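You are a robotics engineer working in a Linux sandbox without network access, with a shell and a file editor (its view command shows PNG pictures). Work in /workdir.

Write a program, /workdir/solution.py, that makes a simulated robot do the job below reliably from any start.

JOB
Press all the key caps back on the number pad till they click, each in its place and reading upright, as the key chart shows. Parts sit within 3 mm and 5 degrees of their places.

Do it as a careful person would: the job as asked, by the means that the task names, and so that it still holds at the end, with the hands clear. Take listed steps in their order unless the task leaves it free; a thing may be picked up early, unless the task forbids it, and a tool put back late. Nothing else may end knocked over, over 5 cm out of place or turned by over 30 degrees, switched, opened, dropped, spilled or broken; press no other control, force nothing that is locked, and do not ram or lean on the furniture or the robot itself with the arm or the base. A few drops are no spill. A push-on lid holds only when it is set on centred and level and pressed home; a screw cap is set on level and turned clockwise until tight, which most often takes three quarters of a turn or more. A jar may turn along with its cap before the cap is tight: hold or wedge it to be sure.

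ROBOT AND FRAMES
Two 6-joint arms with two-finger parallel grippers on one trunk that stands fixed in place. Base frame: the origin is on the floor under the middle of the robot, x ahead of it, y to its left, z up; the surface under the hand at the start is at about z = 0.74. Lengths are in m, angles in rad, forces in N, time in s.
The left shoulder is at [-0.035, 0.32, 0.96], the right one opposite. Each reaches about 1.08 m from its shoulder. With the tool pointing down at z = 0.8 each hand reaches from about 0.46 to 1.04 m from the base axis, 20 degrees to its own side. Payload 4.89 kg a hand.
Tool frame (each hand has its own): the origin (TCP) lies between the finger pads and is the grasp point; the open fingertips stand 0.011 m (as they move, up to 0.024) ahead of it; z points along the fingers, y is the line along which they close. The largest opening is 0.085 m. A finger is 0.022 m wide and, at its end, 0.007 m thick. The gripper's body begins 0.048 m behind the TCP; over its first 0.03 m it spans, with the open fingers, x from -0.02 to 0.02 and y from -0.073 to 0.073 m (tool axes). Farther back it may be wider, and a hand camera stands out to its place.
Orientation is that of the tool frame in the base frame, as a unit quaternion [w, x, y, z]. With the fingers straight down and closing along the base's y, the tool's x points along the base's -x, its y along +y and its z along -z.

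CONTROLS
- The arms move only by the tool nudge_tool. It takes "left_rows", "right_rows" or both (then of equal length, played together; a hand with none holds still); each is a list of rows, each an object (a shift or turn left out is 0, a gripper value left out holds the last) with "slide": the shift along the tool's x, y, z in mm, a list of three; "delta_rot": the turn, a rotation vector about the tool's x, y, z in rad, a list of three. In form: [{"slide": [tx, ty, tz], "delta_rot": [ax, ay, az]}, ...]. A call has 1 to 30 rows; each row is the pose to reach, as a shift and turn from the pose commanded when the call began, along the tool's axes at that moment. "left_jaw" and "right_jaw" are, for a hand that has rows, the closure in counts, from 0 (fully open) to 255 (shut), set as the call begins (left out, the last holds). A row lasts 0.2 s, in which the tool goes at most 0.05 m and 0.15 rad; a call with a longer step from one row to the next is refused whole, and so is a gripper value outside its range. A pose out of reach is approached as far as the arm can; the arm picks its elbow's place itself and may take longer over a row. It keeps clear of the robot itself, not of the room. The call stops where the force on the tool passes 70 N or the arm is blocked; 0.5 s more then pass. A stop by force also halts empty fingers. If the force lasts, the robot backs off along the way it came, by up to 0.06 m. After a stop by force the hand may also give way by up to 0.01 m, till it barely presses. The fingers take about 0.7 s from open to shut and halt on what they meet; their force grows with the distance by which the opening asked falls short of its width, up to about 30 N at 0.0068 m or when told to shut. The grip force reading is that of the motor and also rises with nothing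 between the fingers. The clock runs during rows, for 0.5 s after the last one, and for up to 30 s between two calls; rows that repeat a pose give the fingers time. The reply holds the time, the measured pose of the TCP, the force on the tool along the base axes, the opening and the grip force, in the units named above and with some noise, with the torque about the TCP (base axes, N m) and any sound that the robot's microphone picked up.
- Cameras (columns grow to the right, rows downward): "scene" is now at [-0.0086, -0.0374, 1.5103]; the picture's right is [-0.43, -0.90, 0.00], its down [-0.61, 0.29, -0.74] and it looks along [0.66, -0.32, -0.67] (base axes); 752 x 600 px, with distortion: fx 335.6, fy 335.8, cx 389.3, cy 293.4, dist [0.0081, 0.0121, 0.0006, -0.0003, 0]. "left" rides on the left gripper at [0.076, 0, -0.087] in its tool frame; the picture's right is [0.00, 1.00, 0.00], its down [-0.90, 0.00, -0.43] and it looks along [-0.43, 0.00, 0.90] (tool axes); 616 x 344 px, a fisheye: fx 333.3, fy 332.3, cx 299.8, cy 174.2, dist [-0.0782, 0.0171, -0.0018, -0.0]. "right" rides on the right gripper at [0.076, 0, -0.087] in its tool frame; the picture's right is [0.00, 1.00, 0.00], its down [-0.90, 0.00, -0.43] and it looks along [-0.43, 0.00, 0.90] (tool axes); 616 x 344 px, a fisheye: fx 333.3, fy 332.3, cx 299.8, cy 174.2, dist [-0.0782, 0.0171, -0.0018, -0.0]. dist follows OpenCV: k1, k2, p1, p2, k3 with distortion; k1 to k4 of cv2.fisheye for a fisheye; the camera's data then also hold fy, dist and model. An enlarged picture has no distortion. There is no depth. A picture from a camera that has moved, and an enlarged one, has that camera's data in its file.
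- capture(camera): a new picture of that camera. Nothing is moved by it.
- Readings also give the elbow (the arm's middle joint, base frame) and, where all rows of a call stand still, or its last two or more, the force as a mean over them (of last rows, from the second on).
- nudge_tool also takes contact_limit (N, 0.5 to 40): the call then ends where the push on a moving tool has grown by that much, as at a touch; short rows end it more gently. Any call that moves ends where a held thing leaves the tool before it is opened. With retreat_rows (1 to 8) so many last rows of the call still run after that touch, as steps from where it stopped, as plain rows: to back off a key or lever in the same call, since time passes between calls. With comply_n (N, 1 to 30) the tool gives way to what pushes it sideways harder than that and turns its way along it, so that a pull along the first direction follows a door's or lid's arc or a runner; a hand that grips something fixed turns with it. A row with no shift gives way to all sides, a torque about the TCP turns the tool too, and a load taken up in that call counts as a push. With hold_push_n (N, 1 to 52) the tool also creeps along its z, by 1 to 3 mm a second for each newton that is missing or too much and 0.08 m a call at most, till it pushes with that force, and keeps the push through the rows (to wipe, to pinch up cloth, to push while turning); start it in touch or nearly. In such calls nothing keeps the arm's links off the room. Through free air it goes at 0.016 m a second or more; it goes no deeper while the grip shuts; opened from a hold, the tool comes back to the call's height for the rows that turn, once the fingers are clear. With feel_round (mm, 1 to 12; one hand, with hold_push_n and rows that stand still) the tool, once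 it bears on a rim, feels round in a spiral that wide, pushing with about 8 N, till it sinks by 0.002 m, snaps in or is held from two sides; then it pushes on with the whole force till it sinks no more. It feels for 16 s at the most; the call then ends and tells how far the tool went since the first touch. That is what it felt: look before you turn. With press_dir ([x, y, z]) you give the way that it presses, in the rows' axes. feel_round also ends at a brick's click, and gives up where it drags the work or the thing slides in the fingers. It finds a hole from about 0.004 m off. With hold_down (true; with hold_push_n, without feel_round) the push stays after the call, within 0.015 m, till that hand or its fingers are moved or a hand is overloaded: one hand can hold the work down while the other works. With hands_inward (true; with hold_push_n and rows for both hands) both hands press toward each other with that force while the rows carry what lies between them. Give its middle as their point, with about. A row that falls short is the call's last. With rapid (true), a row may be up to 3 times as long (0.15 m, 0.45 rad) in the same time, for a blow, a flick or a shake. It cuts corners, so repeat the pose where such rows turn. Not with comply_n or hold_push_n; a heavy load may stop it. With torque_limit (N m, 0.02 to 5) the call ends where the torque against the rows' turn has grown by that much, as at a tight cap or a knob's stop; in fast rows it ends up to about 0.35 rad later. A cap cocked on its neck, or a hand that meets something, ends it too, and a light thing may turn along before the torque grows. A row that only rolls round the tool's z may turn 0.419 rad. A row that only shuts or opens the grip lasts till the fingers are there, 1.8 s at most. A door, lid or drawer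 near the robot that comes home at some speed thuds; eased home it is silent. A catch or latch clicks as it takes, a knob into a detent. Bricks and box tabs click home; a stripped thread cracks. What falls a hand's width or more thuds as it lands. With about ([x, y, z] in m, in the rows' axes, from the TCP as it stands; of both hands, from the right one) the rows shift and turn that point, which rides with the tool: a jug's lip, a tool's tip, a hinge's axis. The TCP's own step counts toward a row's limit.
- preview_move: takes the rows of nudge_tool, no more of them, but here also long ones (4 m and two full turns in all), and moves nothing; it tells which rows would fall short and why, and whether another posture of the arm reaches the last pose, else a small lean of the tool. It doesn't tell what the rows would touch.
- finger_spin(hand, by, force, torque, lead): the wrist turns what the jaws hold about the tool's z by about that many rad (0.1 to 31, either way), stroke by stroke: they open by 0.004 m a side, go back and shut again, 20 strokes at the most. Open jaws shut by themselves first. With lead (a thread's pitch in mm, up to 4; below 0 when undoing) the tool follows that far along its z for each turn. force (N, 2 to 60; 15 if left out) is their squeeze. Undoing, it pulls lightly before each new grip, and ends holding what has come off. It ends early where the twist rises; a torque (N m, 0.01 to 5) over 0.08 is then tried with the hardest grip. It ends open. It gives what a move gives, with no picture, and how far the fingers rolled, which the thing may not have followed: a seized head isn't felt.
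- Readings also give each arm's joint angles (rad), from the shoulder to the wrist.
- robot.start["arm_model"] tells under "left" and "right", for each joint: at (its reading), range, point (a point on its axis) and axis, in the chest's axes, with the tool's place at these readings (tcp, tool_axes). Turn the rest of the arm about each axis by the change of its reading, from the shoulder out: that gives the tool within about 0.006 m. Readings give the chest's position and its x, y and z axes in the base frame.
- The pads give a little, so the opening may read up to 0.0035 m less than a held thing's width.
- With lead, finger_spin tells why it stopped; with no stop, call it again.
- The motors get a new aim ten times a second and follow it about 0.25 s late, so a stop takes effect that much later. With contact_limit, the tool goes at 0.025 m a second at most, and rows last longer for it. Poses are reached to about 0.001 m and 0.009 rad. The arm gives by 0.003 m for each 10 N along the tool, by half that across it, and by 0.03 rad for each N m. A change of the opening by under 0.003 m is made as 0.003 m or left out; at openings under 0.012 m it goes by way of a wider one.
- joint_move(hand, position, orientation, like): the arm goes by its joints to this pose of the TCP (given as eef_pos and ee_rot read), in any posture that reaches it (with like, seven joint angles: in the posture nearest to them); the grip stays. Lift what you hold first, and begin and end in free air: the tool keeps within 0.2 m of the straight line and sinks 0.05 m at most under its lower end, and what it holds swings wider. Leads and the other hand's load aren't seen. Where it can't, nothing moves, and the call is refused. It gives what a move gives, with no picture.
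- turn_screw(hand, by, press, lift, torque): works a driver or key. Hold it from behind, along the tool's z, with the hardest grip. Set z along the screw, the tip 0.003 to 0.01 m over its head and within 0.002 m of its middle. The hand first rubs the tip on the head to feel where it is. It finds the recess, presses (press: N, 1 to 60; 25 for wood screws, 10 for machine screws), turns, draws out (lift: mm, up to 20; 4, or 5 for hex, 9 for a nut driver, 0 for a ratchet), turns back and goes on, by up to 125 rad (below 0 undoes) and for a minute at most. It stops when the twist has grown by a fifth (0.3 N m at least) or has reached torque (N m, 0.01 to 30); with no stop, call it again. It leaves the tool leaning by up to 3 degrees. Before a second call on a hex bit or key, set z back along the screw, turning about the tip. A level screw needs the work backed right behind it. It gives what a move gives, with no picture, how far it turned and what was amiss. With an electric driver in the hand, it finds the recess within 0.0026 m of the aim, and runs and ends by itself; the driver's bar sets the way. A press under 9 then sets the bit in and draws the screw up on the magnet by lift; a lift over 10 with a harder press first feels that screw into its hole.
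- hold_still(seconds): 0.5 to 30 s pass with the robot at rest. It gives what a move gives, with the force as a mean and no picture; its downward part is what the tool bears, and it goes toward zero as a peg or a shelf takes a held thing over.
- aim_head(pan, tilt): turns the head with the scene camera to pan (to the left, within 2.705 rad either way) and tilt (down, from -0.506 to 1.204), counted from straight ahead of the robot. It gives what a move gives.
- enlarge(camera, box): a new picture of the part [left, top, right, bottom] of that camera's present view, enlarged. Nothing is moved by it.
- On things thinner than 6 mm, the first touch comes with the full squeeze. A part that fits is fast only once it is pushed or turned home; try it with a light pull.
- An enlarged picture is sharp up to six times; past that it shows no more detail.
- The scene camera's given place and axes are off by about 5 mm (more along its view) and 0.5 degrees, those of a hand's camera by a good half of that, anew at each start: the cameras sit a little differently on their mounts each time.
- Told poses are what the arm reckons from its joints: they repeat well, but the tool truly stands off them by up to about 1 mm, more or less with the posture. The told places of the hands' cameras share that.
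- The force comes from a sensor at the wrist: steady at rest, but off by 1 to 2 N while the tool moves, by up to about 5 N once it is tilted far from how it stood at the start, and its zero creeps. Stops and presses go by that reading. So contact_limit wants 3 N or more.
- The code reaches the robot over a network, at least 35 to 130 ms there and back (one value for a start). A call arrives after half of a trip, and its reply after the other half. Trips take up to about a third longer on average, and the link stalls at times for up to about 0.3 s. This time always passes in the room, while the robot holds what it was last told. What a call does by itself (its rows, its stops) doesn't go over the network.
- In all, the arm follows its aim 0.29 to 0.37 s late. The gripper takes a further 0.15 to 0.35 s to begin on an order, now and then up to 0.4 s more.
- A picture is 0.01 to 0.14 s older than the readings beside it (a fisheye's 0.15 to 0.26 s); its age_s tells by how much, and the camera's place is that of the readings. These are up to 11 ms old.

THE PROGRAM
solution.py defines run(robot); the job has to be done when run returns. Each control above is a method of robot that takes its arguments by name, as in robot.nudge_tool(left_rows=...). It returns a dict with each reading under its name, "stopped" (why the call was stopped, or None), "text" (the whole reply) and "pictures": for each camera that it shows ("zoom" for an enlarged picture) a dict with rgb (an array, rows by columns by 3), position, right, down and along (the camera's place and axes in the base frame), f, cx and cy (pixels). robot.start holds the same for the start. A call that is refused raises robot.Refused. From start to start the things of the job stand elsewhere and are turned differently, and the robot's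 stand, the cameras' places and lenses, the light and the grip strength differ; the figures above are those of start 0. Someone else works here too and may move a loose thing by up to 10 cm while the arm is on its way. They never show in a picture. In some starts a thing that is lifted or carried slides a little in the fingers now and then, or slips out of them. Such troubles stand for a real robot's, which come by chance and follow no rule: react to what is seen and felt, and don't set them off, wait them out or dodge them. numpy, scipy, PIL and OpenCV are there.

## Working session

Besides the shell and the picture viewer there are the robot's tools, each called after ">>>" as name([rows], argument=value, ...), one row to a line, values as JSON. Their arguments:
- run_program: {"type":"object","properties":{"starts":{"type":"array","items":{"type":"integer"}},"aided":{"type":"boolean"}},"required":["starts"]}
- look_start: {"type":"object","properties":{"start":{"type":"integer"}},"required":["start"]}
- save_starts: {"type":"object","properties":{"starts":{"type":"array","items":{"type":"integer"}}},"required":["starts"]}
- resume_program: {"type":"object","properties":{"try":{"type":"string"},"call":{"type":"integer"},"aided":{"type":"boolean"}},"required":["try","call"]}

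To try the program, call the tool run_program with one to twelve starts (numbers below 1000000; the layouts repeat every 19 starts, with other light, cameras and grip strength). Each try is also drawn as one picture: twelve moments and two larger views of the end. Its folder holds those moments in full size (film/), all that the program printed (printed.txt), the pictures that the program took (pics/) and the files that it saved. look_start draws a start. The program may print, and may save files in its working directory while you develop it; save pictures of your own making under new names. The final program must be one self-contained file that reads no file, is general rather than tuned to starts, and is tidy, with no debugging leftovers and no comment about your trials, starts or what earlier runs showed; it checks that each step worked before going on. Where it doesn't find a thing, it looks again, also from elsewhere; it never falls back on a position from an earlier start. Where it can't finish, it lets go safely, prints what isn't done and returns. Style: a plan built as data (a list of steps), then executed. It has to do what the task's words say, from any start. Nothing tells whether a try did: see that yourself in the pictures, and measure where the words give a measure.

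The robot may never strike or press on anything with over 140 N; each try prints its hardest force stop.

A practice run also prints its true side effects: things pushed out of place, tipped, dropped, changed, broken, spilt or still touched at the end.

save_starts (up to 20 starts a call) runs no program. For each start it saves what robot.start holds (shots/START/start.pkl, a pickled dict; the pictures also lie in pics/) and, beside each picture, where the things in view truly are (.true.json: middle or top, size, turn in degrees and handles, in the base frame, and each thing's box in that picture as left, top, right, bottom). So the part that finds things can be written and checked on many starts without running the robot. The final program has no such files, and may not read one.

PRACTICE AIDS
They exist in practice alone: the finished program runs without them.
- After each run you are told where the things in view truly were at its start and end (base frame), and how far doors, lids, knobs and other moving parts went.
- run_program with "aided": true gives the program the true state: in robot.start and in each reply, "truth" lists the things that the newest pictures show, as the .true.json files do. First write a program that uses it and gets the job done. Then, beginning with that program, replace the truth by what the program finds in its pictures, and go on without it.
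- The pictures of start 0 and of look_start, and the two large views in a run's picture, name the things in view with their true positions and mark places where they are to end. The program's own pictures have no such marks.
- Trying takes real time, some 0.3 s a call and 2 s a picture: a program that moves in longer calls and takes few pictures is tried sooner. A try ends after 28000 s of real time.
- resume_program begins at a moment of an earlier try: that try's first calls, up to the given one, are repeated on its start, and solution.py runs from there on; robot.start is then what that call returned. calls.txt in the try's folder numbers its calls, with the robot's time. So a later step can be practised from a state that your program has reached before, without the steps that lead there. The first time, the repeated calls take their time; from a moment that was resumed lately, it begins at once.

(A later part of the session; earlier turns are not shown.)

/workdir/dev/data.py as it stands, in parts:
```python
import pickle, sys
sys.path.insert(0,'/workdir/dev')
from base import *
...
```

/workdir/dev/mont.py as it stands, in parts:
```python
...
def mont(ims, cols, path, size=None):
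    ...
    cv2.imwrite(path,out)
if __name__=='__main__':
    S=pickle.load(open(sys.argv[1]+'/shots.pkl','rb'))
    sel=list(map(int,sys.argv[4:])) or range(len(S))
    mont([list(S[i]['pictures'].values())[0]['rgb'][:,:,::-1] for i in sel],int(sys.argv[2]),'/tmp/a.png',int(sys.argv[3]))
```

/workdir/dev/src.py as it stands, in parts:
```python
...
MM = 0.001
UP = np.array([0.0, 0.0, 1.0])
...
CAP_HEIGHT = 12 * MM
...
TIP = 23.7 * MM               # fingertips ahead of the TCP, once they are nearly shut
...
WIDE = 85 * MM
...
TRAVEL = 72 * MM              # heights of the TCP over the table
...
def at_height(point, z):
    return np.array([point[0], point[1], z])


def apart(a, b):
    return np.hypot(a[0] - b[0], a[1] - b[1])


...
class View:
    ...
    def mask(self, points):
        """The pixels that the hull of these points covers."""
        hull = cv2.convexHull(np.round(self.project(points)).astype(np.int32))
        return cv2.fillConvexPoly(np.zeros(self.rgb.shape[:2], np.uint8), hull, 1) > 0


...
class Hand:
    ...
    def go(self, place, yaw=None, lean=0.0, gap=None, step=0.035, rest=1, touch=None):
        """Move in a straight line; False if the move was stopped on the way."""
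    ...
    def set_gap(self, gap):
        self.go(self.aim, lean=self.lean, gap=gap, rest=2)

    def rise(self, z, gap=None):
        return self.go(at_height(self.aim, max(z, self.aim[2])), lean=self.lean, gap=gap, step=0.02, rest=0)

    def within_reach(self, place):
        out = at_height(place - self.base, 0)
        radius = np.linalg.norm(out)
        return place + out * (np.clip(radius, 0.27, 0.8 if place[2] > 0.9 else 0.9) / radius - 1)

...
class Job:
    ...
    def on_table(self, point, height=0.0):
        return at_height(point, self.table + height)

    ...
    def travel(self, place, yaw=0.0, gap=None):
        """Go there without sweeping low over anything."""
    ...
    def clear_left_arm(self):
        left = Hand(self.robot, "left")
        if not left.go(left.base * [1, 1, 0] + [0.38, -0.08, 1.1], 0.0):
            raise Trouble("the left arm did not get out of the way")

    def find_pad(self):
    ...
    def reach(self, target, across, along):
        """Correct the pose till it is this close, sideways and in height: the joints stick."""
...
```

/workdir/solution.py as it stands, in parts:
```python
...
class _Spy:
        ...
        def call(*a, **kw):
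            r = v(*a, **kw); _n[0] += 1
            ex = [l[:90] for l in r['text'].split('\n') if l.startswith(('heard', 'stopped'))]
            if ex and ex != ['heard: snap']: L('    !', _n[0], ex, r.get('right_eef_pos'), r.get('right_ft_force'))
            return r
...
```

```bash
cd /workdir && sed -n 285,500p dev/src.py
```

```text
                        shift = np.array([middle - v - 22, middle - u - 22, 0]) * 2 * PIXEL
                        best[name] = Cap(name, point + axes @ shift, axes, score)
    return sorted(best.values(), key=lambda cap: -cap.match)


def identify(view, signs, point, reach=6 * MM):
    """The upright cap whose top lies at this point, or None."""
    fits = [fit_sign(view, signs[cap.name], cap) for cap in rough_matches(view, signs, point, reach)[:4]]
    best = max(fits, key=lambda cap: cap.match)
    return best if best.match > GOOD_MATCH else None


def clutter(view, point, half):
    """A plan view round the point, and its pixels that are not bare table."""
    flat = view.facing(point, half, 0.6 * MM)
    r, g, b = np.log(channels(flat.rgb) + 8)
    both = np.dstack([g, 2 * (r - b)])
    edges = np.hypot(cv2.Sobel(both, -1, 1, 0), cv2.Sobel(both, -1, 0, 1)).max(2) > 0.28
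    return flat, cv2.morphologyEx((edges | ~flat.seen).astype(np.uint8), cv2.MORPH_CLOSE, disc(9))


def lumps(view, point):
    """Where things of a cap's size lie free on the table."""
    flat, busy = clutter(view, point, 0.2)
    found = []
    for rim in cv2.findContours(busy, cv2.RETR_LIST, cv2.CHAIN_APPROX_SIMPLE)[0]:
        middle, size, _ = cv2.minAreaRect(rim)
        short, long = np.sort(size) * 0.6
        if cv2.contourArea(rim, True) < 0 and 10 < short < 32 and 14 < long < 52:
            found.append(flat.on_level(middle, point[2]))
    return found


def find_stems(view, z):
    """Pad middle and yaw, with the keys and pixels of the red stems that agree; or None."""
    r, g, b = channels(view.rgb)
    red = (r - np.maximum(g, b) > 15) & (r > 1.8 * g)
    _, _, stats, pixels = cv2.connectedComponentsWithStats(red.astype(np.uint8))
    spots = view.on_level(pixels, z)
    area = stats[:, 4] * (np.linalg.norm(spots - view.place, axis=1) / view.f / MM) ** 2
    whole = (stats[:, :2].min(1) > 0) & ((stats[:, :2] + stats[:, 2:4]).max(1) < len(red))
    keep = whole & (area > 10) & (area < 60)
    pixels, spots = pixels[keep], spots[keep]
    steps = (spots[:, None] - spots[None]).reshape(-1, 3)
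    steps = steps[np.abs(np.linalg.norm(steps, axis=1) - KEY_PITCH) < 1.5 * MM]
    if len(steps) < 16:
        return None
    grain = np.angle(np.exp(4j * np.arctan2(steps[:, 1], steps[:, 0])).sum()) / 4
    best = None
    for yaw in wrap(grain + np.arange(4) * np.pi / 2):
        grid = STEMS @ level(yaw).T
        for middle in (spots[:, None] - grid[None]).reshape(-1, 3):
            gaps = np.linalg.norm(spots[:, None] - (grid + middle)[None], axis=2)
            hit = gaps.min(1) < 3.5 * MM
            if best is None or hit.sum() > len(best[2]):
                best = middle, yaw, gaps.argmin(1)[hit], pixels[hit]
    return best if len(best[2]) >= 15 else None


# ---------------------------------------------------------------- the hand

class Hand:
    """One arm, moved by poses in the base frame, and its camera."""

    def __init__(self, robot, side):
        self.robot, self.side, self.reply = robot, side, robot.start
        self.aim, self.aim_axes = self.place, self.axes      # the commanded pose, as reckoned here
        self.yaw, self.lean = heading(self.axes @ tool_axes(0)), 0.0
        self.base = np.array(robot.start["arm_model"][side]["point"][0])
        self.lens = robot.start["pictures"][side]
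        seen_axes = np.array([self.lens[k] for k in ("right", "down", "along")]).T
        self.mount = self.axes.T @ (self.lens["position"] - self.place)
        self.mount_axes = Rotation.from_matrix(self.axes.T @ seen_axes).as_matrix()

    @property
    def place(self):
        return np.array(self.reply[self.side + "_eef_pos"])

    @property
    def axes(self):
        w, x, y, z = self.reply[self.side + "_ee_rot"]
        return Rotation.from_quat([x, y, z, w]).as_matrix()

    @property
    def gap(self):
        return self.reply[self.side + "_finger_gap"]

    def go(self, place, yaw=None, lean=0.0, gap=None, step=0.035, rest=1, touch=None):
        """Move in a straight line; False if the move was stopped on the way."""
        place, yaw = np.array(place, float), self.yaw if yaw is None else yaw
        shift, swing = place - self.aim, np.array([yaw - self.yaw, lean - self.lean])
        n = int(max(1, np.ceil(np.linalg.norm(shift) / step), np.ceil(np.linalg.norm(swing) / 0.13)))
        if n + rest > 30:
            half = self.yaw + swing[0] / 2, self.lean + swing[1] / 2
            return (self.go(self.aim + shift / 2, *half, gap, step, 0, touch)
                    and self.go(place, yaw, lean, gap, step, rest, touch))
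        rows = []
        for t in np.minimum(np.arange(1, n + rest + 1) / n, 1):
            axes = tool_axes(self.yaw + t * swing[0], self.lean + t * swing[1])
            rows.append({"slide": (self.aim_axes.T @ shift * t / MM).tolist(),
                         "delta_rot": Rotation.from_matrix(self.aim_axes.T @ axes).as_rotvec().tolist()})
        order = {self.side + "_rows": rows}
        if gap is not None:
            order[self.side + "_jaw"] = int(np.clip(round(255 * (1 - gap / WIDE)), 0, 255))
        if touch is not None:
            order["contact_limit"] = touch
        self.reply = self.robot.nudge_tool(**order)
        self.aim, self.aim_axes, self.yaw, self.lean = place, tool_axes(yaw, lean), yaw, lean
        pushing = abs(self.reply[self.side + "_ft_force"][2]) > 4
        if self.reply["stopped"] or (not pushing and np.linalg.norm(self.place - place) > 4 * MM):
            self.aim, self.aim_axes = self.place, self.axes
            self.yaw += wrap(np.arctan2(-self.axes[0, 1], self.axes[1, 1]) - yaw)
            self.lean = np.arctan2(self.axes[2, 0], -self.axes[2, 2])
            return False
        if not pushing:
            self.aim = place + 0.2 * (self.place - place)
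            lag = Rotation.from_matrix(self.aim_axes.T @ self.axes).as_rotvec()
            self.aim_axes = self.aim_axes @ turn(0.1 * lag)
        return True

    def set_gap(self, gap):
        self.go(self.aim, lean=self.lean, gap=gap, rest=2)

    def rise(self, z, gap=None):
        return self.go(at_height(self.aim, max(z, self.aim[2])), lean=self.lean, gap=gap, step=0.02, rest=0)

    def within_reach(self, place):
        out = at_height(place - self.base, 0)
        radius = np.linalg.norm(out)
        return place + out * (np.clip(radius, 0.27, 0.8 if place[2] > 0.9 else 0.9) / radius - 1)

    def look(self, point, half):
        """An enlarged picture of what lies within half of the point."""
        place, axes, lens = self.place + self.axes @ self.mount, self.axes @ self.mount_axes, self.lens
        q = (point - place) @ axes
        angle = np.arctan2(np.hypot(q[0], q[1]), q[2])
        bent = angle * np.polyval([*lens["dist"][::-1], 1], angle ** 2)
        middle = np.array([lens["cx"], lens["cy"]]) + lens["f"] * bent * q[:2] / max(np.hypot(q[0], q[1]), 1e-9)
        size = np.array(lens["rgb"].shape[1::-1])
        side = min(lens["f"] * np.arctan(half / np.linalg.norm(q)), size.min() / 2)
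        middle = np.clip(middle, side, size - side)
        box = [int(v) for v in (*(middle - side), *(middle + side))]
        zoom = self.robot.enlarge(camera=self.side, box=box)["pictures"]["zoom"]
        return View(zoom["rgb"], zoom["f"], (zoom["cx"], zoom["cy"]), place, axes)

    def station(self, point, z, yaw=0.0, slant=0.25):
        """Where the TCP stands when the camera looks down on the point at this slant."""
        camera = tool_axes(yaw) @ self.mount
        back = (z + camera[2] - point[2]) * np.tan(slant) * level(yaw)[:, 0]
        return self.within_reach(at_height(point - camera - back, z))


# ---------------------------------------------------------------- the job

class Job:
    def __init__(self, robot):
        self.robot = robot
        self.hand = Hand(robot, "right")
        self.table = TABLE_GUESS
        self.signs = None
        self.pad = self.pad_yaw = None
        self.loose = {}          # name: Cap, as last seen
        self.seated = set()

    # ---- places

    def on_table(self, point, height=0.0):
        return at_height(point, self.table + height)

    def key_top(self, name):
        """The middle of a cap's top once it is home."""
        return self.on_table(self.pad + level(self.pad_yaw) @ STEMS[list(KEYS).index(name)], SEATED_TOP)

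    def travel(self, place, yaw=0.0, gap=None):
        """Go there without sweeping low over anything."""
        hand = self.hand
        high = max(place[2], hand.aim[2], self.table + TRAVEL)
        if hand.aim[2] < high - 5 * MM:
            hand.rise(high)
        if high - place[2] > 5 * MM and apart(place, hand.aim) > 5 * MM:
            hand.go(at_height(place, high), yaw, gap=gap, rest=0)
        hand.go(place, yaw, gap=gap, rest=2)

    def look_down(self, point, half, height, yaw=0.0, slant=0.25):
        self.travel(self.hand.station(point, self.table + height, yaw, slant), yaw, WIDE)
        return self.hand.look(point, half)

    def survey_view(self, point, yaw=0.0):
        """A wide view from high up; the hand stays over the middle of the table."""
        place = self.hand.station(point, self.table + SURVEY, yaw)
        if self.pad is not None:
            place[:2] = self.pad[:2] + np.clip((place - self.pad)[:2], [-0.4, -0.3], [0.1, 0.3])
        self.travel(place, yaw, WIDE)
        return self.hand.look(point, 0.15)

    # ---- getting ready

    def clear_left_arm(self):
        left = Hand(self.robot, "left")
        if not left.go(left.base * [1, 1, 0] + [0.38, -0.08, 1.1], 0.0):
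            raise Trouble("the left arm did not get out of the way")

    def find_pad(self):
        scene = self.robot.start["pictures"]["scene"]
        middle = scene["position"] + scene["along"] * (self.table - scene["position"][2]) / scene["along"][2]
        for dx, dy in ((0, 0), (0.15, 0), (-0.15, 0), (0, 0.15), (0, -0.15),
                       (0.15, -0.15), (0.15, 0.15), (-0.15, 0.15), (-0.15, -0.15)):
            found = find_stems(self.survey_view(middle + [dx, dy, 0]), self.table + STEM_MIDDLE)
            if found:
                self.pad, self.pad_yaw = found[:2]
                return
        raise Trouble("the number pad was not found")

    def read_chart(self):
        """Read it with the head's camera or, failing that, from over the pad."""
        for side in (None, -0.15, 0.1):
```

>>> run_program(starts=[0])

```text
start 0: the program ran to its end; ended at 2096 s after 1815 calls; force stops 0; side effects: none; picture: runs/010_start0/film.png
truly, at the start (base frame, m): num lock key cap middle [0.556, -0.338, 0.746], turned -63.0 degrees; slash key cap middle [0.879, -0.495, 0.746], turned 97.0 degrees; star key cap middle [0.653, -0.357, 0.746], turned 89.0 degrees; minus key cap middle [0.861, -0.625, 0.746], turned 57.0 degrees; seven key cap middle [0.672, -0.583, 0.746], turned -103.0 degrees; eight key cap middle [0.701, -0.524, 0.746], turned -4.0 degrees; nine key cap middle [0.643, -0.204, 0.746], turned -15.0 degrees; plus key cap middle [0.83, -0.533, 0.746], turned -36.0 degrees; four key cap middle [0.742, -0.525, 0.746], turned 69.0 degrees; five key cap middle [0.756, -0.646, 0.746], turned -46.0 degrees; six key cap middle [0.715, -0.569, 0.746], turned 161.0 degrees; one key cap middle [0.615, -0.371, 0.746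], turned -175.0 degrees; two key cap middle [0.791, -0.339, 0.746], turned 150.0 degrees; three key cap middle [0.717, -0.268, 0.746], turned 120.0 degrees; enter key cap middle [0.873, -0.355, 0.746], turned -28.0 degrees; zero key cap middle [0.719, -0.352, 0.746], turned 156.0 degrees
truly, at the end (base frame, m): num lock key cap middle [0.737, -0.283, 0.748], turned 111.0 degrees; slash key cap middle [0.796, -0.43, 0.767], turned -91.0 degrees; star key cap middle [0.796, -0.449, 0.767], turned -91.0 degrees; minus key cap middle [0.796, -0.468, 0.767], turned -90.0 degrees; seven key cap middle [0.729, -0.518, 0.748], turned -15.0 degrees; eight key cap middle [0.777, -0.43, 0.767], turned -89.0 degrees; nine key cap middle [0.777, -0.449, 0.767], turned -90.0 degrees; plus key cap middle [0.768, -0.468, 0.767], turned -90.0 degrees; four key cap middle [0.758, -0.411, 0.767], turned -90.0 degrees; five key cap middle [0.758, -0.43, 0.767], turned -90.0 degrees; six key cap middle [0.758, -0.449, 0.767], turned -90.0 degrees; one key cap middle [0.739, -0.411, 0.767], turned -90.0 degrees; two key cap middle [0.722, -0.431, 0.766], turned -175.0 degrees; three key cap middle [0.739, -0.449, 0.767], turned -89.0 degrees; enter key cap middle [0.73, -0.468, 0.767], turned -90.0 degrees; zero key cap middle [0.716, -0.407, 0.77], turned -87.0 degrees
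num lock: it was not found
seven: it was not found
two: it was not found
zero: it was not found
dot: it was not found
Not done: num lock, seven, two, zero, dot
```

```bash
cd /workdir; cat runs/010_start0/log.txt | cut -c1-220; ls runs/010_start0
```

```text
    ! 15 ['stopped in row 10 (right hand): the force on the tool changed by as much as was asked; the'] [0.6436, -0.4378, 0.7635] [0.0, -0.1, 0.6]
pad [758.0, -440.0, 763.6] -0.05 table 739.8 mount [73.2, -1.1, -82.1] call 37
survey 17 0.96 call 73
('num lock', [556.1, -338.0, 751.8], [0.0, 0.0, 27.1], 0.971) call 76 view 40
  take [-0.3, -0.0, 20.9] gap 0.0152 yaw 27.1
    ! 83 ['stopped in row 8 (right hand): the held thing left the tool; the commanded pose is now the'] [0.7805, -0.4077, 0.8119] [-0.2, 0.1, 0.2]
  TROUBLE carry it slipped out of the fingers call 83 view 40
survey 16 0.96 call 133
survey 16 0.96 call 175
  TROUBLE close_look it was not found call 175 view 96
survey 16 0.96 call 219
  TROUBLE close_look it was not found call 219 view 123
survey 16 0.96 call 263
  TROUBLE close_look it was not found call 263 view 150
survey 16 0.96 call 309
  TROUBLE close_look it was not found call 309 view 179
survey 16 0.96 call 350
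  TROUBLE close_look it was not found call 350 view 203
('slash', [878.9, -495.2, 751.8], [0.0, 0.0, -173.5], 0.991) call 354 view 204
  take [-0.5, -0.0, 21.5] gap 0.0152 yaw -83.5
  held [-0.0, -0.2, -0.4] [-2.4, 3.6, -0.2] 0.981 yaw 90.1 view 205
  TROUBLE carry it slid in the fingers call 362 view 205
('slash', [883.2, -494.5, 751.8], [0.0, 0.0, -0.2], 0.993) call 369 view 206
  take [0.1, -0.0, 20.5] gap 0.0152 yaw 89.8
  held [-0.3, -0.1, 0.0] [0.0, 0.0, 0.2] 0.99 yaw 90.0 view 207
  rest ([-0.2, 0.5, 1.2], [0.0, 0.0, -1.0], 0.995)
  pressed [(-0.2, 16.5)]
('star', [653.5, -356.8, 751.8], [0.0, 0.0, 179.3], 0.969) call 390 view 209
  take [0.2, -0.0, 21.1] gap 0.0152 yaw 89.3
  held [-0.6, -0.1, 0.0] [-0.0, -0.0, -0.3] 0.979 yaw -90.2 view 210
  rest ([-0.2, -0.4, 1.2], [0.0, 0.0, -0.3], 0.967)
  pressed [(-0.1, 16.1)]
('minus', [860.8, -624.8, 751.8], [0.0, 0.0, 146.6], 0.986) call 411 view 212
  take [0.4, 0.0, 20.8] gap 0.0152 yaw 56.6
  held [-0.0, -0.1, -0.0] [-0.0, 0.0, -0.2] 0.991 yaw -90.2 view 213
  rest ([-0.0, -0.2, 1.2], [0.0, 0.0, -0.3], 0.987)
  pressed [(-0.2, 17.8)]
('seven', [672.1, -583.5, 751.8], [0.0, 0.0, -13.1], 0.986) call 432 view 215
  take [0.2, -0.0, 21.0] gap 0.0152 yaw 76.9
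    ! 439 ['stopped in row 6 (right hand): the held thing left the tool; the commanded pose is now the'] [0.768, -0.4271, 0.812] [-0.1, 0.0, 0.0]
  TROUBLE carry it slipped out of the fingers call 439 view 215
survey 12 0.97 call 489
survey 12 0.97 call 532
  TROUBLE close_look it was not found call 532 view 272
survey 12 0.97 call 575
  TROUBLE close_look it was not found call 575 view 298
survey 12 0.97 call 618
  TROUBLE close_look it was not found call 618 view 324
survey 12 0.97 call 660
  TROUBLE close_look it was not found call 660 view 349
survey 12 0.97 call 706
  TROUBLE close_look it was not found call 706 view 378
('eight', [701.4, -524.2, 751.8], [0.0, 0.0, 85.4], 0.991) call 710 view 379
  take [-0.2, 0.0, 21.1] gap 0.0152 yaw -4.6
  held [0.3, -0.2, -0.0] [0.0, -0.0, 0.7] 0.949 yaw -90.0 view 380
  rest ([-0.3, -0.2, 1.2], [0.0, 0.0, 0.5], 0.998)
  pressed [(-0.1, 17.1)]
('nine', [643.3, -203.9, 751.8], [0.0, 0.0, 74.8], 0.987) call 731 view 382
  take [-0.4, 0.0, 20.7] gap 0.0152 yaw -15.2
  held [0.5, -0.1, -1.2] [2.7, -0.7, 1.2] 0.946 yaw -90.0 view 383
  rest ([-0.1, -0.1, 1.2], [0.0, 0.0, -0.4], 0.998)
  pressed [(-0.3, 16.8)]
('plus', [830.6, -532.8, 751.8], [0.0, 0.0, 53.3], 0.981) call 752 view 385
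  take [-0.2, -0.0, 20.3] gap 0.0156 yaw 53.3
  held [-1.1, -0.1, 1.1] [-0.5, -1.1, 0.3] 0.983 yaw -0.1 view 386
  rest ([0.2, 0.3, 1.2], [0.0, 0.0, -0.0], 0.984)
  pressed [(-0.1, 18.8)]
('four', [745.7, -534.0, 751.8], [0.0, 0.0, 154.2], 0.986) call 773 view 388
  take [0.5, 0.0, 21.2] gap 0.0152 yaw -25.8
  held [0.1, -0.2, -1.2] [1.0, 1.1, -0.6] 0.931 yaw -179.9 view 389
  rest ([-0.2, -0.1, 1.2], [0.0, 0.0, 0.5], 0.991)
  pressed [(-0.1, 17.3)]
('five', [756.1, -646.5, 751.8], [0.0, 0.0, 44.3], 0.993) call 794 view 391
  take [-0.4, -0.0, 20.7] gap 0.0152 yaw -45.7
  held [0.9, -0.2, -1.1] [0.6, -0.7, 0.5] 0.946 yaw -89.9 view 392
  rest ([-0.2, -0.6, 1.2], [0.0, 0.0, 0.1], 0.997)
  pressed [(-0.2, 17.1)]
('six', [715.6, -569.3, 751.8], [0.0, 0.0, -109.1], 0.986) call 816 view 394
  take [-0.5, -0.0, 21.0] gap 0.0152 yaw 70.9
  held [1.2, -0.2, -1.5] [-0.7, 1.6, 0.3] 0.943 yaw -180.1 view 395
  rest ([-0.3, 0.5, 1.2], [0.0, 0.0, 0.4], 0.989)
  pressed [(-0.1, 17.5)]
('one', [614.9, -371.4, 751.8], [0.0, 0.0, -84.4], 0.985) call 838 view 397
  take [-0.3, -0.0, 20.6] gap 0.0152 yaw 5.6
  held [0.6, 0.0, -1.0] [-0.6, 0.1, -0.8] 0.902 yaw 90.2 view 398
  rest ([0.3, 0.3, 1.2], [0.0, 0.0, -0.0], 0.997)
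  pressed [(-0.3, 17.1)]
('two', [790.9, -338.8, 751.8], [0.0, 0.0, -119.9], 0.984) call 859 view 400
  take [0.5, 0.0, 20.6] gap 0.0152 yaw 60.1
    ! 867 ['stopped in row 15 (right hand): the held thing left the tool; the commanded pose is now th'] [0.7426, -0.4248, 0.8121] [-0.1, 0.7, 0.4]
  TROUBLE carry it slipped out of the fingers call 867 view 400
survey 4 0.98 call 921
survey 4 0.98 call 969
  TROUBLE close_look it was not found call 969 view 466
survey 4 0.98 call 1019
  TROUBLE close_look it was not found call 1019 view 499
survey 4 0.98 call 1071
  TROUBLE close_look it was not found call 1071 view 534
survey 4 0.98 call 1119
  TROUBLE close_look it was not found call 1119 view 565
survey 4 0.98 call 1170
  TROUBLE close_look it was not found call 1170 view 599
('three', [716.7, -267.3, 751.8], [0.0, 0.0, -150.2], 0.988) call 1174 view 600
  take [0.0, 0.0, 20.9] gap 0.0152 yaw -60.2
  held [1.1, -0.0, -1.8] [-0.3, 0.8, -0.5] 0.905 yaw 89.9 view 601
  rest ([-0.3, 0.5, 1.2], [0.0, 0.0, 0.6], 0.994)
  pressed [(-0.1, 17.4)]
('enter', [873.2, -354.9, 751.8], [0.0, 0.0, 61.7], 0.979) call 1195 view 603
  take [-0.7, -0.0, 21.1] gap 0.0339 yaw -28.3
  held [-0.3, -0.2, -0.0] [-0.0, 0.0, 0.0] 0.995 yaw -90.1 view 604
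  rest ([-0.1, -0.5, 1.2], [0.0, 0.0, -0.1], 0.997)
  pressed [(-0.0, 17.2)]
('zero', [718.9, -352.5, 751.8], [0.0, 0.0, -112.9], 0.985) call 1219 view 606
  take [0.3, -0.0, 20.6] gap 0.0152 yaw -22.9
  held [0.7, -0.1, -0.9] [-2.6, -0.3, -2.2] 0.922 yaw 90.0 view 607
    ! 1229 ['stopped in row 4 (right hand): the force on the tool changed by as much as was asked; the '] [0.7213, -0.4197, 0.8085] [-0.2, 1.0, 1.9]
    ! 1230 ['stopped in row 1 (right hand): the force on the tool changed by as much as was asked; the '] [0.7207, -0.42, 0.8086] [0.4, 1.1, 2.1]
    ! 1231 ['stopped in row 4 (right hand): the force on the tool changed by as much as was asked; the '] [0.7208, -0.4198, 0.8085] [0.1, 0.7, 1.9]
  rest ([-1.9, 3.1, 1.2], [0.0, 0.0, -5.8], 0.016)
  TROUBLE try_cap it did not settle on its stem call 1235 view 608
survey 1 0.99 call 1293
survey 1 0.99 call 1341
  TROUBLE close_look it was not found call 1341 view 678
survey 1 0.99 call 1392
  TROUBLE close_look it was not found call 1392 view 712
survey 1 0.99 call 1442
  TROUBLE close_look it was not found call 1442 view 745
survey 1 0.99 call 1494
  TROUBLE close_look it was not found call 1494 view 780
survey 1 0.99 call 1546
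  TROUBLE close_look it was not found call 1546 view 815
('dot', [585.1, -411.1, 751.8], [0.0, 0.0, 148.5], 0.988) call 1550 view 816
  take [-0.2, 0.0, 20.7] gap 0.0152 yaw 58.5
  held [1.3, -0.1, -2.5] [0.6, -0.1, -1.0] 0.854 yaw -89.9 view 817
  TROUBLE carry it slid in the fingers call 1558 view 817
('dot', [585.2, -411.5, 751.8], [0.0, 0.0, -0.2], 0.989) call 1565 view 818
  take [-0.1, -0.0, 21.0] gap 0.0152 yaw -0.2
  held [-5.1, -0.1, 6.7] [2.5, -4.9, 1.5] 0.923 yaw -0.1 view 819
  TROUBLE carry it slid in the fingers call 1573 view 819
('dot', [585.9, -411.3, 751.8], [0.0, 0.0, -0.2], 0.988) call 1580 view 820
  take [0.1, 0.0, 21.2] gap 0.0152 yaw -0.2
  held [-1.1, -0.1, 1.9] [0.2, -0.4, 0.1] 0.917 yaw -0.2 view 821
  rest ([0.0, -0.0, 1.2], [0.0, 0.0, 0.2], -0.02)
  TROUBLE try_cap it did not settle on its stem call 1596 view 822
survey 0 0 call 1657
survey 0 0 call 1706
  TROUBLE close_look it was not found call 1706 view 896
survey 0 0 call 1757
  TROUBLE close_look it was not found call 1757 view 930
survey 0 0 call 1809
  TROUBLE close_look it was not found call 1809 view 965
final yaw [None, -1.0, -0.3, -0.4, None, 0.7, -0.5, 0.1, 0.5, 0.3, 0.4, 0.0, None, 0.7, -0.1, None, 2.5] off 4.2
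real time 1303
calls.txt
data.pkl
film
film.png
log.txt
pics
printed.txt
solution.py
```

View /workdir/runs/010_start0/film.png

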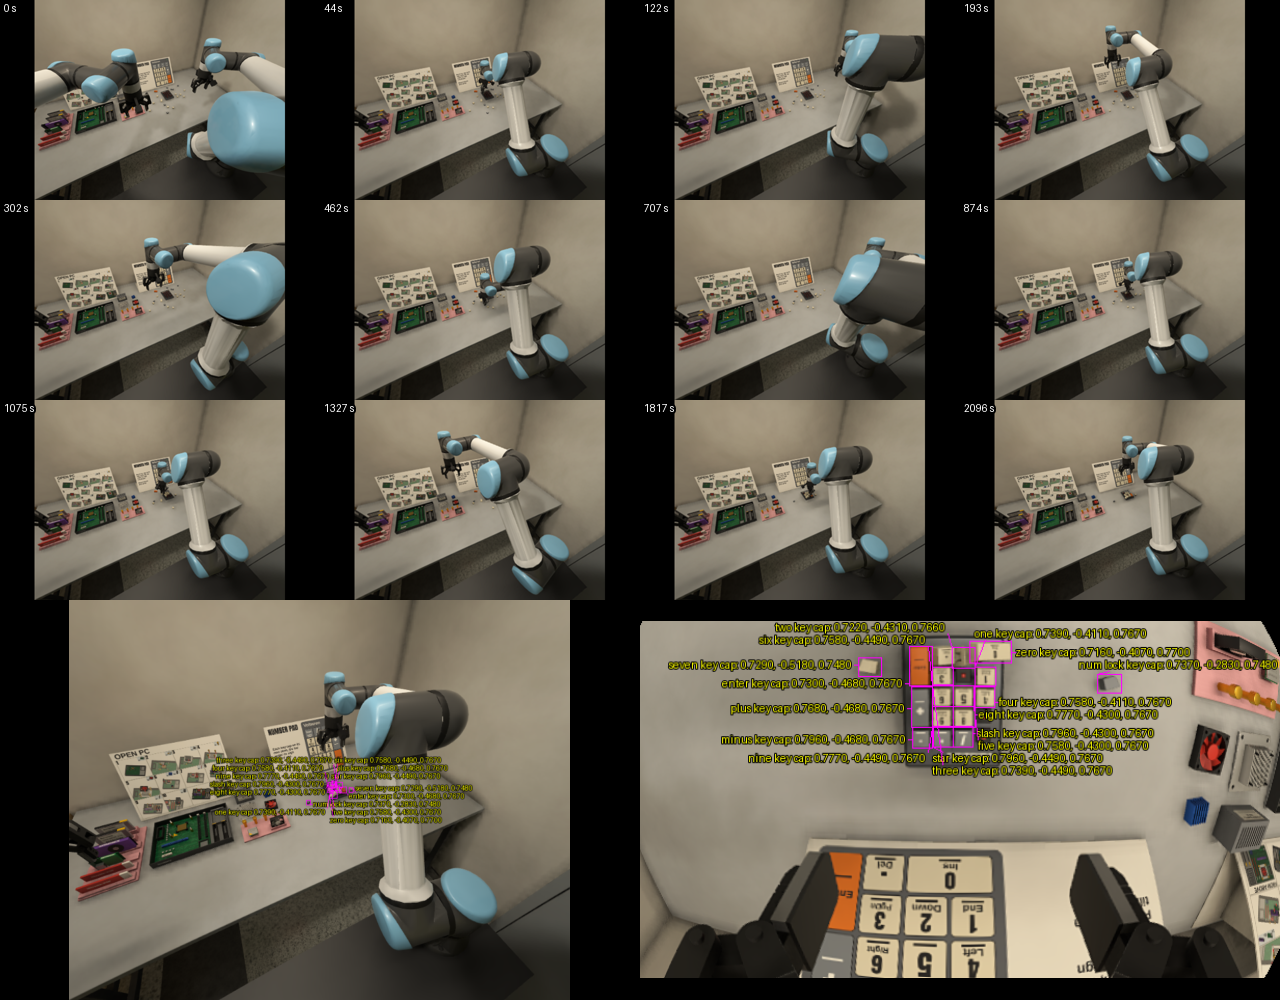

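```bash
cd /workdir && cat > dev/v.py <<'E'
"""v.py RUN cols size idx... -> /tmp/a.png"""
import sys, pickle, cv2, numpy as np
sys.path.insert(0,'/workdir/dev')
from mont import mont
def load(run): return pickle.load(open(f'/workdir/runs/{run}/data.pkl','rb'))
def bgr(v): return cv2.imdecode(v['jpg'],1)[...,::-1].copy()
if __name__=='__main__':
    d=load(sys.argv[1]); ims=[]
    for i in sys.argv[4:]:
        im=bgr(d['views'][int(i)]); cv2.putText(im,i,(10,50),0,1.6,(0,255,255),3); ims.append(im)
    mont(ims,int(sys.argv[2]),'/tmp/a.png',int(sys.argv[3]))
E
cat dev/mont.py | head -30; python3 dev/v.py 010_start0 5 260 204 205 207 380 383 386 389 395 398 601 607 608 817 819 821; sed -n 78,86p runs/010_start0/calls.txt | cut -c1-200
```

```text
import sys, cv2, numpy as np, pickle
def mont(ims, cols, path, size=None):
    if size: ims=[cv2.resize(i,(size,int(size*i.shape[0]/i.shape[1])),interpolation=cv2.INTER_AREA) for i in ims]
    H=max(i.shape[0] for i in ims); W=max(i.shape[1] for i in ims)
    rows=(len(ims)+cols-1)//cols
    out=np.zeros((rows*H,cols*W,3),np.uint8)
    for k,i in enumerate(ims):
        if i.ndim==2: i=np.dstack([i]*3)
        out[k//cols*H:k//cols*H+i.shape[0],k%cols*W:k%cols*W+i.shape[1]]=i
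    cv2.imwrite(path,out)
if __name__=='__main__':
    S=pickle.load(open(sys.argv[1]+'/shots.pkl','rb'))
    sel=list(map(int,sys.argv[4:])) or range(len(S))
    mont([list(S[i]['pictures'].values())[0]['rgb'][:,:,::-1] for i in sel],int(sys.argv[2]),'/tmp/a.png',int(sys.argv[3]))
78 90.1 s nudge_tool
79 91.2 s nudge_tool
80 92.8 s nudge_tool
81 94.7 s nudge_tool
82 95.8 s nudge_tool
83 97.9 s nudge_tool
84 98.8 s nudge_tool
85 101.4 s nudge_tool
86 101.5 s enlarge
```

View /tmp/a.png

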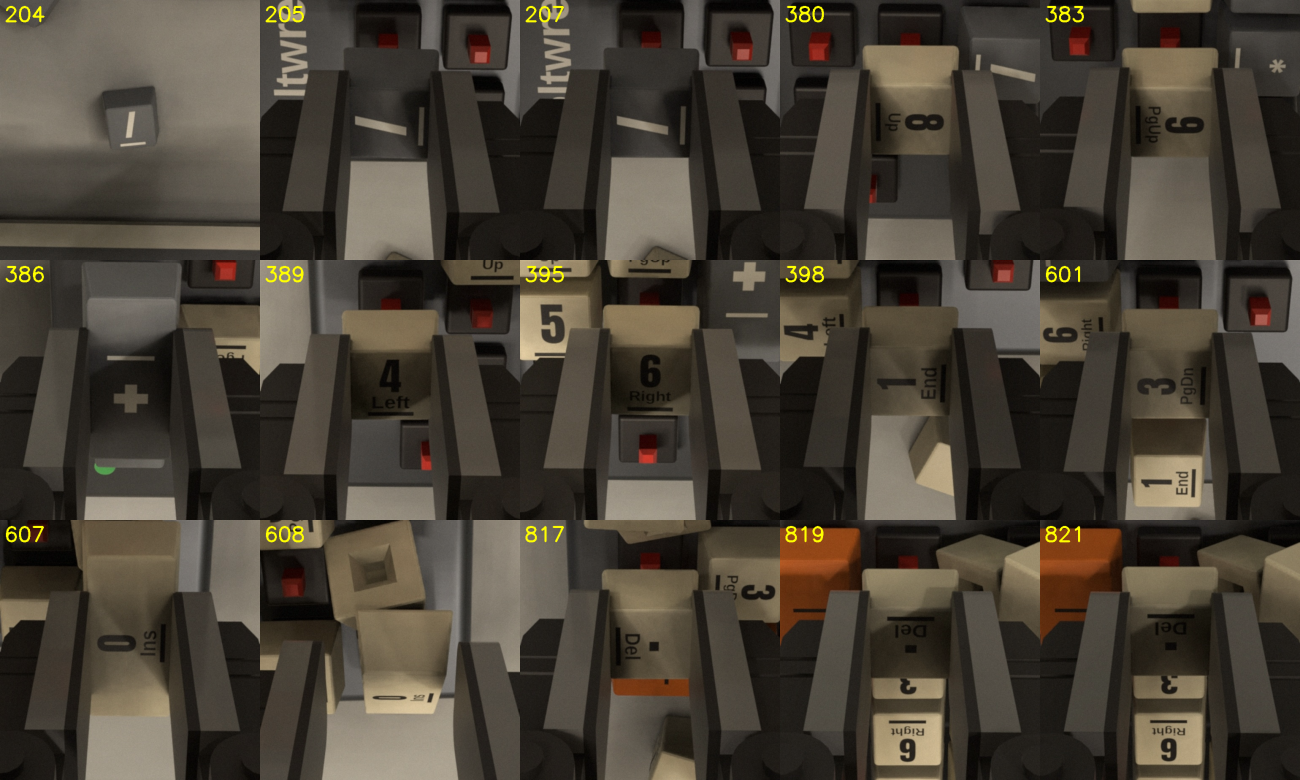

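```bash
cd /workdir && nproc; cat shots/1/pics/*right.true.json | head -c 900; echo
cat > dev/exp1.py <<'E'

def run(robot):
    log = open('log.txt', 'w')
    job = Job(robot); hand = job.hand; job.clear_left_arm()
    T = {}
    def note(r):
        for t in r.get('truth', []):
            if 'key cap' in t['name']: T[t['name'][:-8]] = t
    note(robot.start)
    job.find_pad(); job.table = 0.74
    note(robot.capture(camera='right')); note(robot.capture(camera='scene'))
    names = [n for n in T if n not in ('plus', 'enter', 'zero')]
    modes = [(3, 0), (8, 0), (3, 14.2), (5, 0)]
    k = 0
    for trial in range(60):
        if k >= 28: break
        n = names[trial % len(names)]
        p = np.array(T[n]['middle'])
        if abs(p[2] - 0.746) > 0.0012: continue
        job.travel(hand.within_reach(job.on_table(p, TRAVEL)), gap=WIDE)
        note(robot.capture(camera='right'))
        p = np.array(T[n]['middle'])
        if abs(p[2] - 0.746) > 0.0012 or apart(p, hand.place) > 0.03: continue
        yaw = (np.radians(T[n][[key for key in T[n] if 'turn' in key or 'yaw' in key][0]]) + np.pi / 4) % (np.pi / 2) - np.pi / 4
        depth, gap = modes[k % 4]; k += 1
        grip = job.on_table(p, CAP_HEIGHT + TIP - depth * MM)
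        hand.go(at_height(grip, hand.aim[2]), yaw, gap=26 * MM, rest=3)
        hand.go(grip + 9 * MM * UP); hand.go(grip, step=2.5 * MM, touch=6)
        job.reach(grip, 1.2 * MM, 0.5 * MM)
        hand.set_gap(gap * MM)
        g0, f0, p0 = hand.gap, hand.reply['right_gripper_force'], hand.place
        up = grip + 39 * MM * UP
        away = up + [0, 0.12 * np.sign(p[1] - job.pad[1]), 0]
        if abs(away[1] - job.pad[1]) > 0.26: away = up + [-0.12, 0, 0]
        away = hand.within_reach(away)
        out = 'ok'
        for i, (q, st) in enumerate(((up, 0.02), (away, 0.035), (up, 0.035))):
            if not hand.go(q, step=st, rest=1) or hand.gap < 0.0135:
                out = f'LOST leg{i} {(hand.reply["stopped"] or "")[:60]}'; break
        note(robot.capture(camera='right'))
        rel = np.array(T[n]['middle']) - hand.place
        print(n, depth, gap, 'g', g0, hand.gap, 'f', f0, out, np.round((rel - (p - p0)) * 1000, 1).tolist(), T[n]['middle'][2], file=log, flush=True)
        if out == 'ok':
            hand.go(grip + 6 * MM * UP); hand.go(grip, step=2 * MM, touch=4); hand.set_gap(26 * MM)
        hand.rise(job.table + TRAVEL)
E
cat dev/src.py dev/exp1.py > solution.py
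```

```text
2
{"time_s": 0.0, "things": [{"name": "num lock key cap", "centre": [0.519, -0.411, 0.746], "size": [0.018, 0.018, 0.012], "yaw": -76.0, "tilt": 0, "foot_top_z": [0.74, 0.752], "box": [359, 152, 374, 168]}, {"name": "slash key cap", "centre": [0.541, -0.35, 0.746], "size": [0.018, 0.018, 0.012], "yaw": -20.0, "tilt": 0, "foot_top_z": [0.74, 0.752], "box": [399, 167, 414, 183]}, {"name": "star key cap", "centre": [0.733, -0.413, 0.746], "size": [0.018, 0.018, 0.012], "yaw": 172.0, "tilt": 0, "foot_top_z": [0.74, 0.752], "box": [345, 272, 358, 284]}, {"name": "minus key cap", "centre": [0.687, -0.329, 0.746], "size": [0.018, 0.018, 0.012], "yaw": 39.0, "tilt": 0, "foot_top_z": [0.74, 0.752], "box": [396, 247, 407, 262]}, {"name": "seven key cap", "centre": [0.419, -0.682, 0.746], "size": [0.018, 0.018, 0.012], "yaw": 144.0, "tilt": 0, "foot_top_z": [0.74, 0.752], "box": [153, 81, 172, 101]},
```

```bash
cd /workdir && sed -i "s/\['middle'\]/['centre']/g; s/hand.place)$/hand.place)/" dev/exp1.py && sed -i "s/print(n, depth, gap, 'g', g0, hand.gap, 'f', f0, out, np.round((rel - (p - p0)) \* 1000, 1).tolist(), T\[n\]\['centre'\]\[2\]/print(n, depth, gap, 'g', g0, hand.gap, 'f', f0, out, np.round((rel - (p - p0)) * 1000).astype(int).tolist(), T[n]['centre'][2], T[n]['tilt']/" dev/exp1.py && grep -n "print" dev/exp1.py && cat dev/src.py dev/exp1.py > solution.py
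```

```text
42:        print(n, depth, gap, 'g', g0, hand.gap, 'f', f0, out, np.round((rel - (p - p0)) * 1000).astype(int).tolist(), T[n]['centre'][2], T[n]['tilt'], file=log, flush=True)
```

>>> run_program(starts=[0,1,2,7], aided=true)

```text
start 0: the program ran to its end; ended at 567 s after 399 calls; force stops 0; side effects: none; picture: runs/011_start0/film.png
truly, at the start (base frame, m): num lock key cap middle [0.556, -0.338, 0.746], turned -63.0 degrees; slash key cap middle [0.879, -0.495, 0.746], turned 97.0 degrees; star key cap middle [0.653, -0.357, 0.746], turned 89.0 degrees; minus key cap middle [0.861, -0.625, 0.746], turned 57.0 degrees; seven key cap middle [0.672, -0.583, 0.746], turned -103.0 degrees; eight key cap middle [0.701, -0.524, 0.746], turned -4.0 degrees; nine key cap middle [0.643, -0.204, 0.746], turned -15.0 degrees; plus key cap middle [0.83, -0.533, 0.746], turned -36.0 degrees; four key cap middle [0.742, -0.525, 0.746], turned 69.0 degrees; five key cap middle [0.756, -0.646, 0.746], turned -46.0 degrees; six key cap middle [0.715, -0.569, 0.746], turned 161.0 degrees; one key cap middle [0.615, -0.371, 0.746], turned -175.0 degrees; two key cap middle [0.791, -0.339, 0.746], turned 150.0 degrees; three key cap middle [0.717, -0.268, 0.746], turned 120.0 degrees; enter key cap middle [0.873, -0.355, 0.746], turned -28.0 degrees; zero key cap middle [0.719, -0.352, 0.746], turned 156.0 degrees
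truly, at the end (base frame, m): num lock key cap middle [0.556, -0.338, 0.746], turned -63.0 degrees; slash key cap middle [0.88, -0.496, 0.746], turned 97.0 degrees; star key cap middle [0.654, -0.357, 0.746], turned 89.0 degrees; minus key cap middle [0.86, -0.628, 0.746], turned 57.0 degrees; seven key cap middle [0.672, -0.583, 0.746], turned -103.0 degrees; eight key cap middle [0.7, -0.524, 0.746], turned -4.0 degrees; nine key cap middle [0.643, -0.204, 0.746], turned -15.0 degrees; plus key cap middle [0.83, -0.533, 0.746], turned -36.0 degrees; four key cap middle [0.742, -0.525, 0.746], turned 69.0 degrees; five key cap middle [0.757, -0.646, 0.746], turned -47.0 degrees; six key cap middle [0.716, -0.571, 0.746], turned 161.0 degrees; one key cap middle [0.615, -0.371, 0.746], turned -175.0 degrees; two key cap middle [0.79, -0.339, 0.746], turned 150.0 degrees; three key cap middle [0.717, -0.268, 0.746], turned 120.0 degrees; enter key cap middle [0.873, -0.355, 0.746], turned -28.0 degrees; zero key cap middle [0.719, -0.352, 0.746], turned 156.0 degrees

start 1: the program ran to its end; ended at 595 s after 403 calls; force stops 0; side effects: none; picture: runs/011_start1/film.png
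truly, at the start (base frame, m): num lock key cap middle [0.519, -0.411, 0.746], turned -76.0 degrees; slash key cap middle [0.541, -0.35, 0.746], turned -20.0 degrees; star key cap middle [0.733, -0.413, 0.746], turned 172.0 degrees; minus key cap middle [0.687, -0.329, 0.746], turned 39.0 degrees; seven key cap middle [0.419, -0.682, 0.746], turned 144.0 degrees; eight key cap middle [0.736, -0.551, 0.746], turned 96.0 degrees; nine key cap middle [0.486, -0.33, 0.746], turned 153.0 degrees; plus key cap middle [0.637, -0.275, 0.746], turned 77.0 degrees; four key cap middle [0.392, -0.644, 0.746], turned -82.0 degrees; five key cap middle [0.589, -0.32, 0.746], turned -68.0 degrees; six key cap middle [0.56, -0.647, 0.746], turned -87.0 degrees; one key cap middle [0.693, -0.192, 0.746], turned -166.0 degrees; two key cap middle [0.342, -0.422, 0.746], turned -36.0 degrees; three key cap middle [0.44, -0.235, 0.746], turned 91.0 degrees; enter key cap middle [0.41, -0.519, 0.746], turned -53.0 degrees; zero key cap middle [0.478, -0.565, 0.746], turned -2.0 degrees
truly, at the end (base frame, m): num lock key cap middle [0.521, -0.417, 0.746], turned -75.0 degrees; slash key cap middle [0.54, -0.351, 0.746], turned -20.0 degrees; star key cap middle [0.733, -0.416, 0.746], turned 172.0 degrees; minus key cap middle [0.69, -0.333, 0.746], turned 39.0 degrees; seven key cap middle [0.417, -0.682, 0.746], turned 142.0 degrees; eight key cap middle [0.738, -0.556, 0.746], turned 96.0 degrees; nine key cap middle [0.486, -0.331, 0.746], turned 153.0 degrees; plus key cap middle [0.637, -0.275, 0.746], turned 77.0 degrees; four key cap middle [0.394, -0.645, 0.746], turned -82.0 degrees; five key cap middle [0.591, -0.325, 0.746], turned -68.0 degrees; six key cap middle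 [0.56, -0.651, 0.746], turned -87.0 degrees; one key cap middle [0.693, -0.196, 0.746], turned -166.0 degrees; two key cap middle [0.343, -0.424, 0.746], turned -38.0 degrees; three key cap middle [0.439, -0.237, 0.746], turned 90.0 degrees; enter key cap middle [0.41, -0.519, 0.746], turned -53.0 degrees; zero key cap middle [0.478, -0.565, 0.746], turned -2.0 degrees

start 2: the program ran to its end; ended at 584 s after 403 calls; force stops 0; side effects: none; picture: runs/011_start2/film.png
truly, at the start (base frame, m): num lock key cap middle [0.868, -0.371, 0.746], turned -38.0 degrees; slash key cap middle [0.731, -0.691, 0.746], turned -51.0 degrees; star key cap middle [0.829, -0.54, 0.746], turned -16.0 degrees; minus key cap middle [0.673, -0.399, 0.746], turned -112.0 degrees; seven key cap middle [0.814, -0.63, 0.746], turned 161.0 degrees; eight key cap middle [0.659, -0.698, 0.746], turned -1.0 degrees; nine key cap middle [0.875, -0.503, 0.746], turned -76.0 degrees; plus key cap middle [0.699, -0.304, 0.746], turned 15.0 degrees; four key cap middle [0.593, -0.642, 0.746], turned -134.0 degrees; five key cap middle [0.593, -0.535, 0.746], turned 122.0 degrees; six key cap middle [0.697, -0.607, 0.746], turned -94.0 degrees; one key cap middle [0.575, -0.492, 0.746], turned -91.0 degrees; two key cap middle [0.713, -0.227, 0.746], turned -59.0 degrees; three key cap middle [0.742, -0.303, 0.746], turned -129.0 degrees; enter key cap middle [0.759, -0.588, 0.746], turned 136.0 degrees; zero key cap middle [0.522, -0.476, 0.746], turned -99.0 degrees
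truly, at the end (base frame, m): num lock key cap middle [0.867, -0.371, 0.746], turned -38.0 degrees; slash key cap middle [0.675, -0.758, 0.746], turned -52.0 degrees; star key cap middle [0.828, -0.54, 0.746], turned -16.0 degrees; minus key cap middle [0.673, -0.398, 0.746], turned -112.0 degrees; seven key cap middle [0.814, -0.63, 0.746], turned 161.0 degrees; eight key cap middle [0.66, -0.697, 0.746], turned -1.0 degrees; nine key cap middle [0.876, -0.502, 0.746], turned -76.0 degrees; plus key cap middle [0.699, -0.304, 0.746], turned 15.0 degrees; four key cap middle [0.593, -0.642, 0.746], turned -134.0 degrees; five key cap middle [0.593, -0.535, 0.746], turned 122.0 degrees; six key cap middle [0.698, -0.607, 0.746], turned -92.0 degrees; one key cap middle [0.575, -0.492, 0.746], turned -91.0 degrees; two key cap middle [0.711, -0.227, 0.746], turned -59.0 degrees; three key cap middle [0.742, -0.303, 0.746], turned -129.0 degrees; enter key cap middle [0.759, -0.588, 0.746], turned 136.0 degrees; zero key cap middle [0.522, -0.476, 0.746], turned -99.0 degrees

start 7: the program ran to its end; ended at 548 s after 409 calls; force stops 0; side effects: none; picture: runs/011_start7/film.png
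truly, at the start (base frame, m): num lock key cap middle [0.681, -0.198, 0.746], turned -44.0 degrees; slash key cap middle [0.673, -0.385, 0.746], turned -19.0 degrees; star key cap middle [0.866, -0.526, 0.746], turned -70.0 degrees; minus key cap middle [0.779, -0.609, 0.746], turned 55.0 degrees; seven key cap middle [0.658, -0.516, 0.746], turned 112.0 degrees; eight key cap middle [0.869, -0.358, 0.746], turned -5.0 degrees; nine key cap middle [0.752, -0.296, 0.746], turned 13.0 degrees; plus key cap middle [0.851, -0.187, 0.746], turned 99.0 degrees; four key cap middle [0.792, -0.54, 0.746], turned -20.0 degrees; five key cap middle [0.886, -0.575, 0.746], turned -12.0 degrees; six key cap middle [0.824, -0.622, 0.746], turned 42.0 degrees; one key cap middle [0.617, -0.315, 0.746], turned -89.0 degrees; two key cap middle [0.718, -0.431, 0.746], turned -4.0 degrees; three key cap middle [0.907, -0.365, 0.746], turned 139.0 degrees; enter key cap middle [0.854, -0.278, 0.746], turned 19.0 degrees; zero key cap middle [0.58, -0.629, 0.746], turned -161.0 degrees
truly, at the end (base frame, m): num lock key cap middle [0.681, -0.197, 0.746], turned -44.0 degrees; slash key cap middle [0.673, -0.385, 0.746], turned -19.0 degrees; star key cap middle [0.866, -0.526, 0.746], turned -70.0 degrees; minus key cap middle [0.779, -0.609, 0.746], turned 55.0 degrees; seven key cap middle [0.659, -0.516, 0.746], turned 111.0 degrees; eight key cap middle [0.869, -0.359, 0.746], turned -5.0 degrees; nine key cap middle [0.752, -0.295, 0.746], turned 13.0 degrees; plus key cap middle [0.851, -0.187, 0.746], turned 99.0 degrees; four key cap middle [0.792, -0.54, 0.746], turned -20.0 degrees; five key cap middle [0.886, -0.575, 0.746], turned -12.0 degrees; six key cap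 middle [0.825, -0.622, 0.746], turned 42.0 degrees; one key cap middle [0.617, -0.315, 0.746], turned -89.0 degrees; two key cap middle [0.718, -0.431, 0.746], turned -4.0 degrees; three key cap middle [0.907, -0.364, 0.746], turned 138.0 degrees; enter key cap middle [0.854, -0.278, 0.746], turned 19.0 degrees; zero key cap middle [0.58, -0.629, 0.746], turned -161.0 degrees
```

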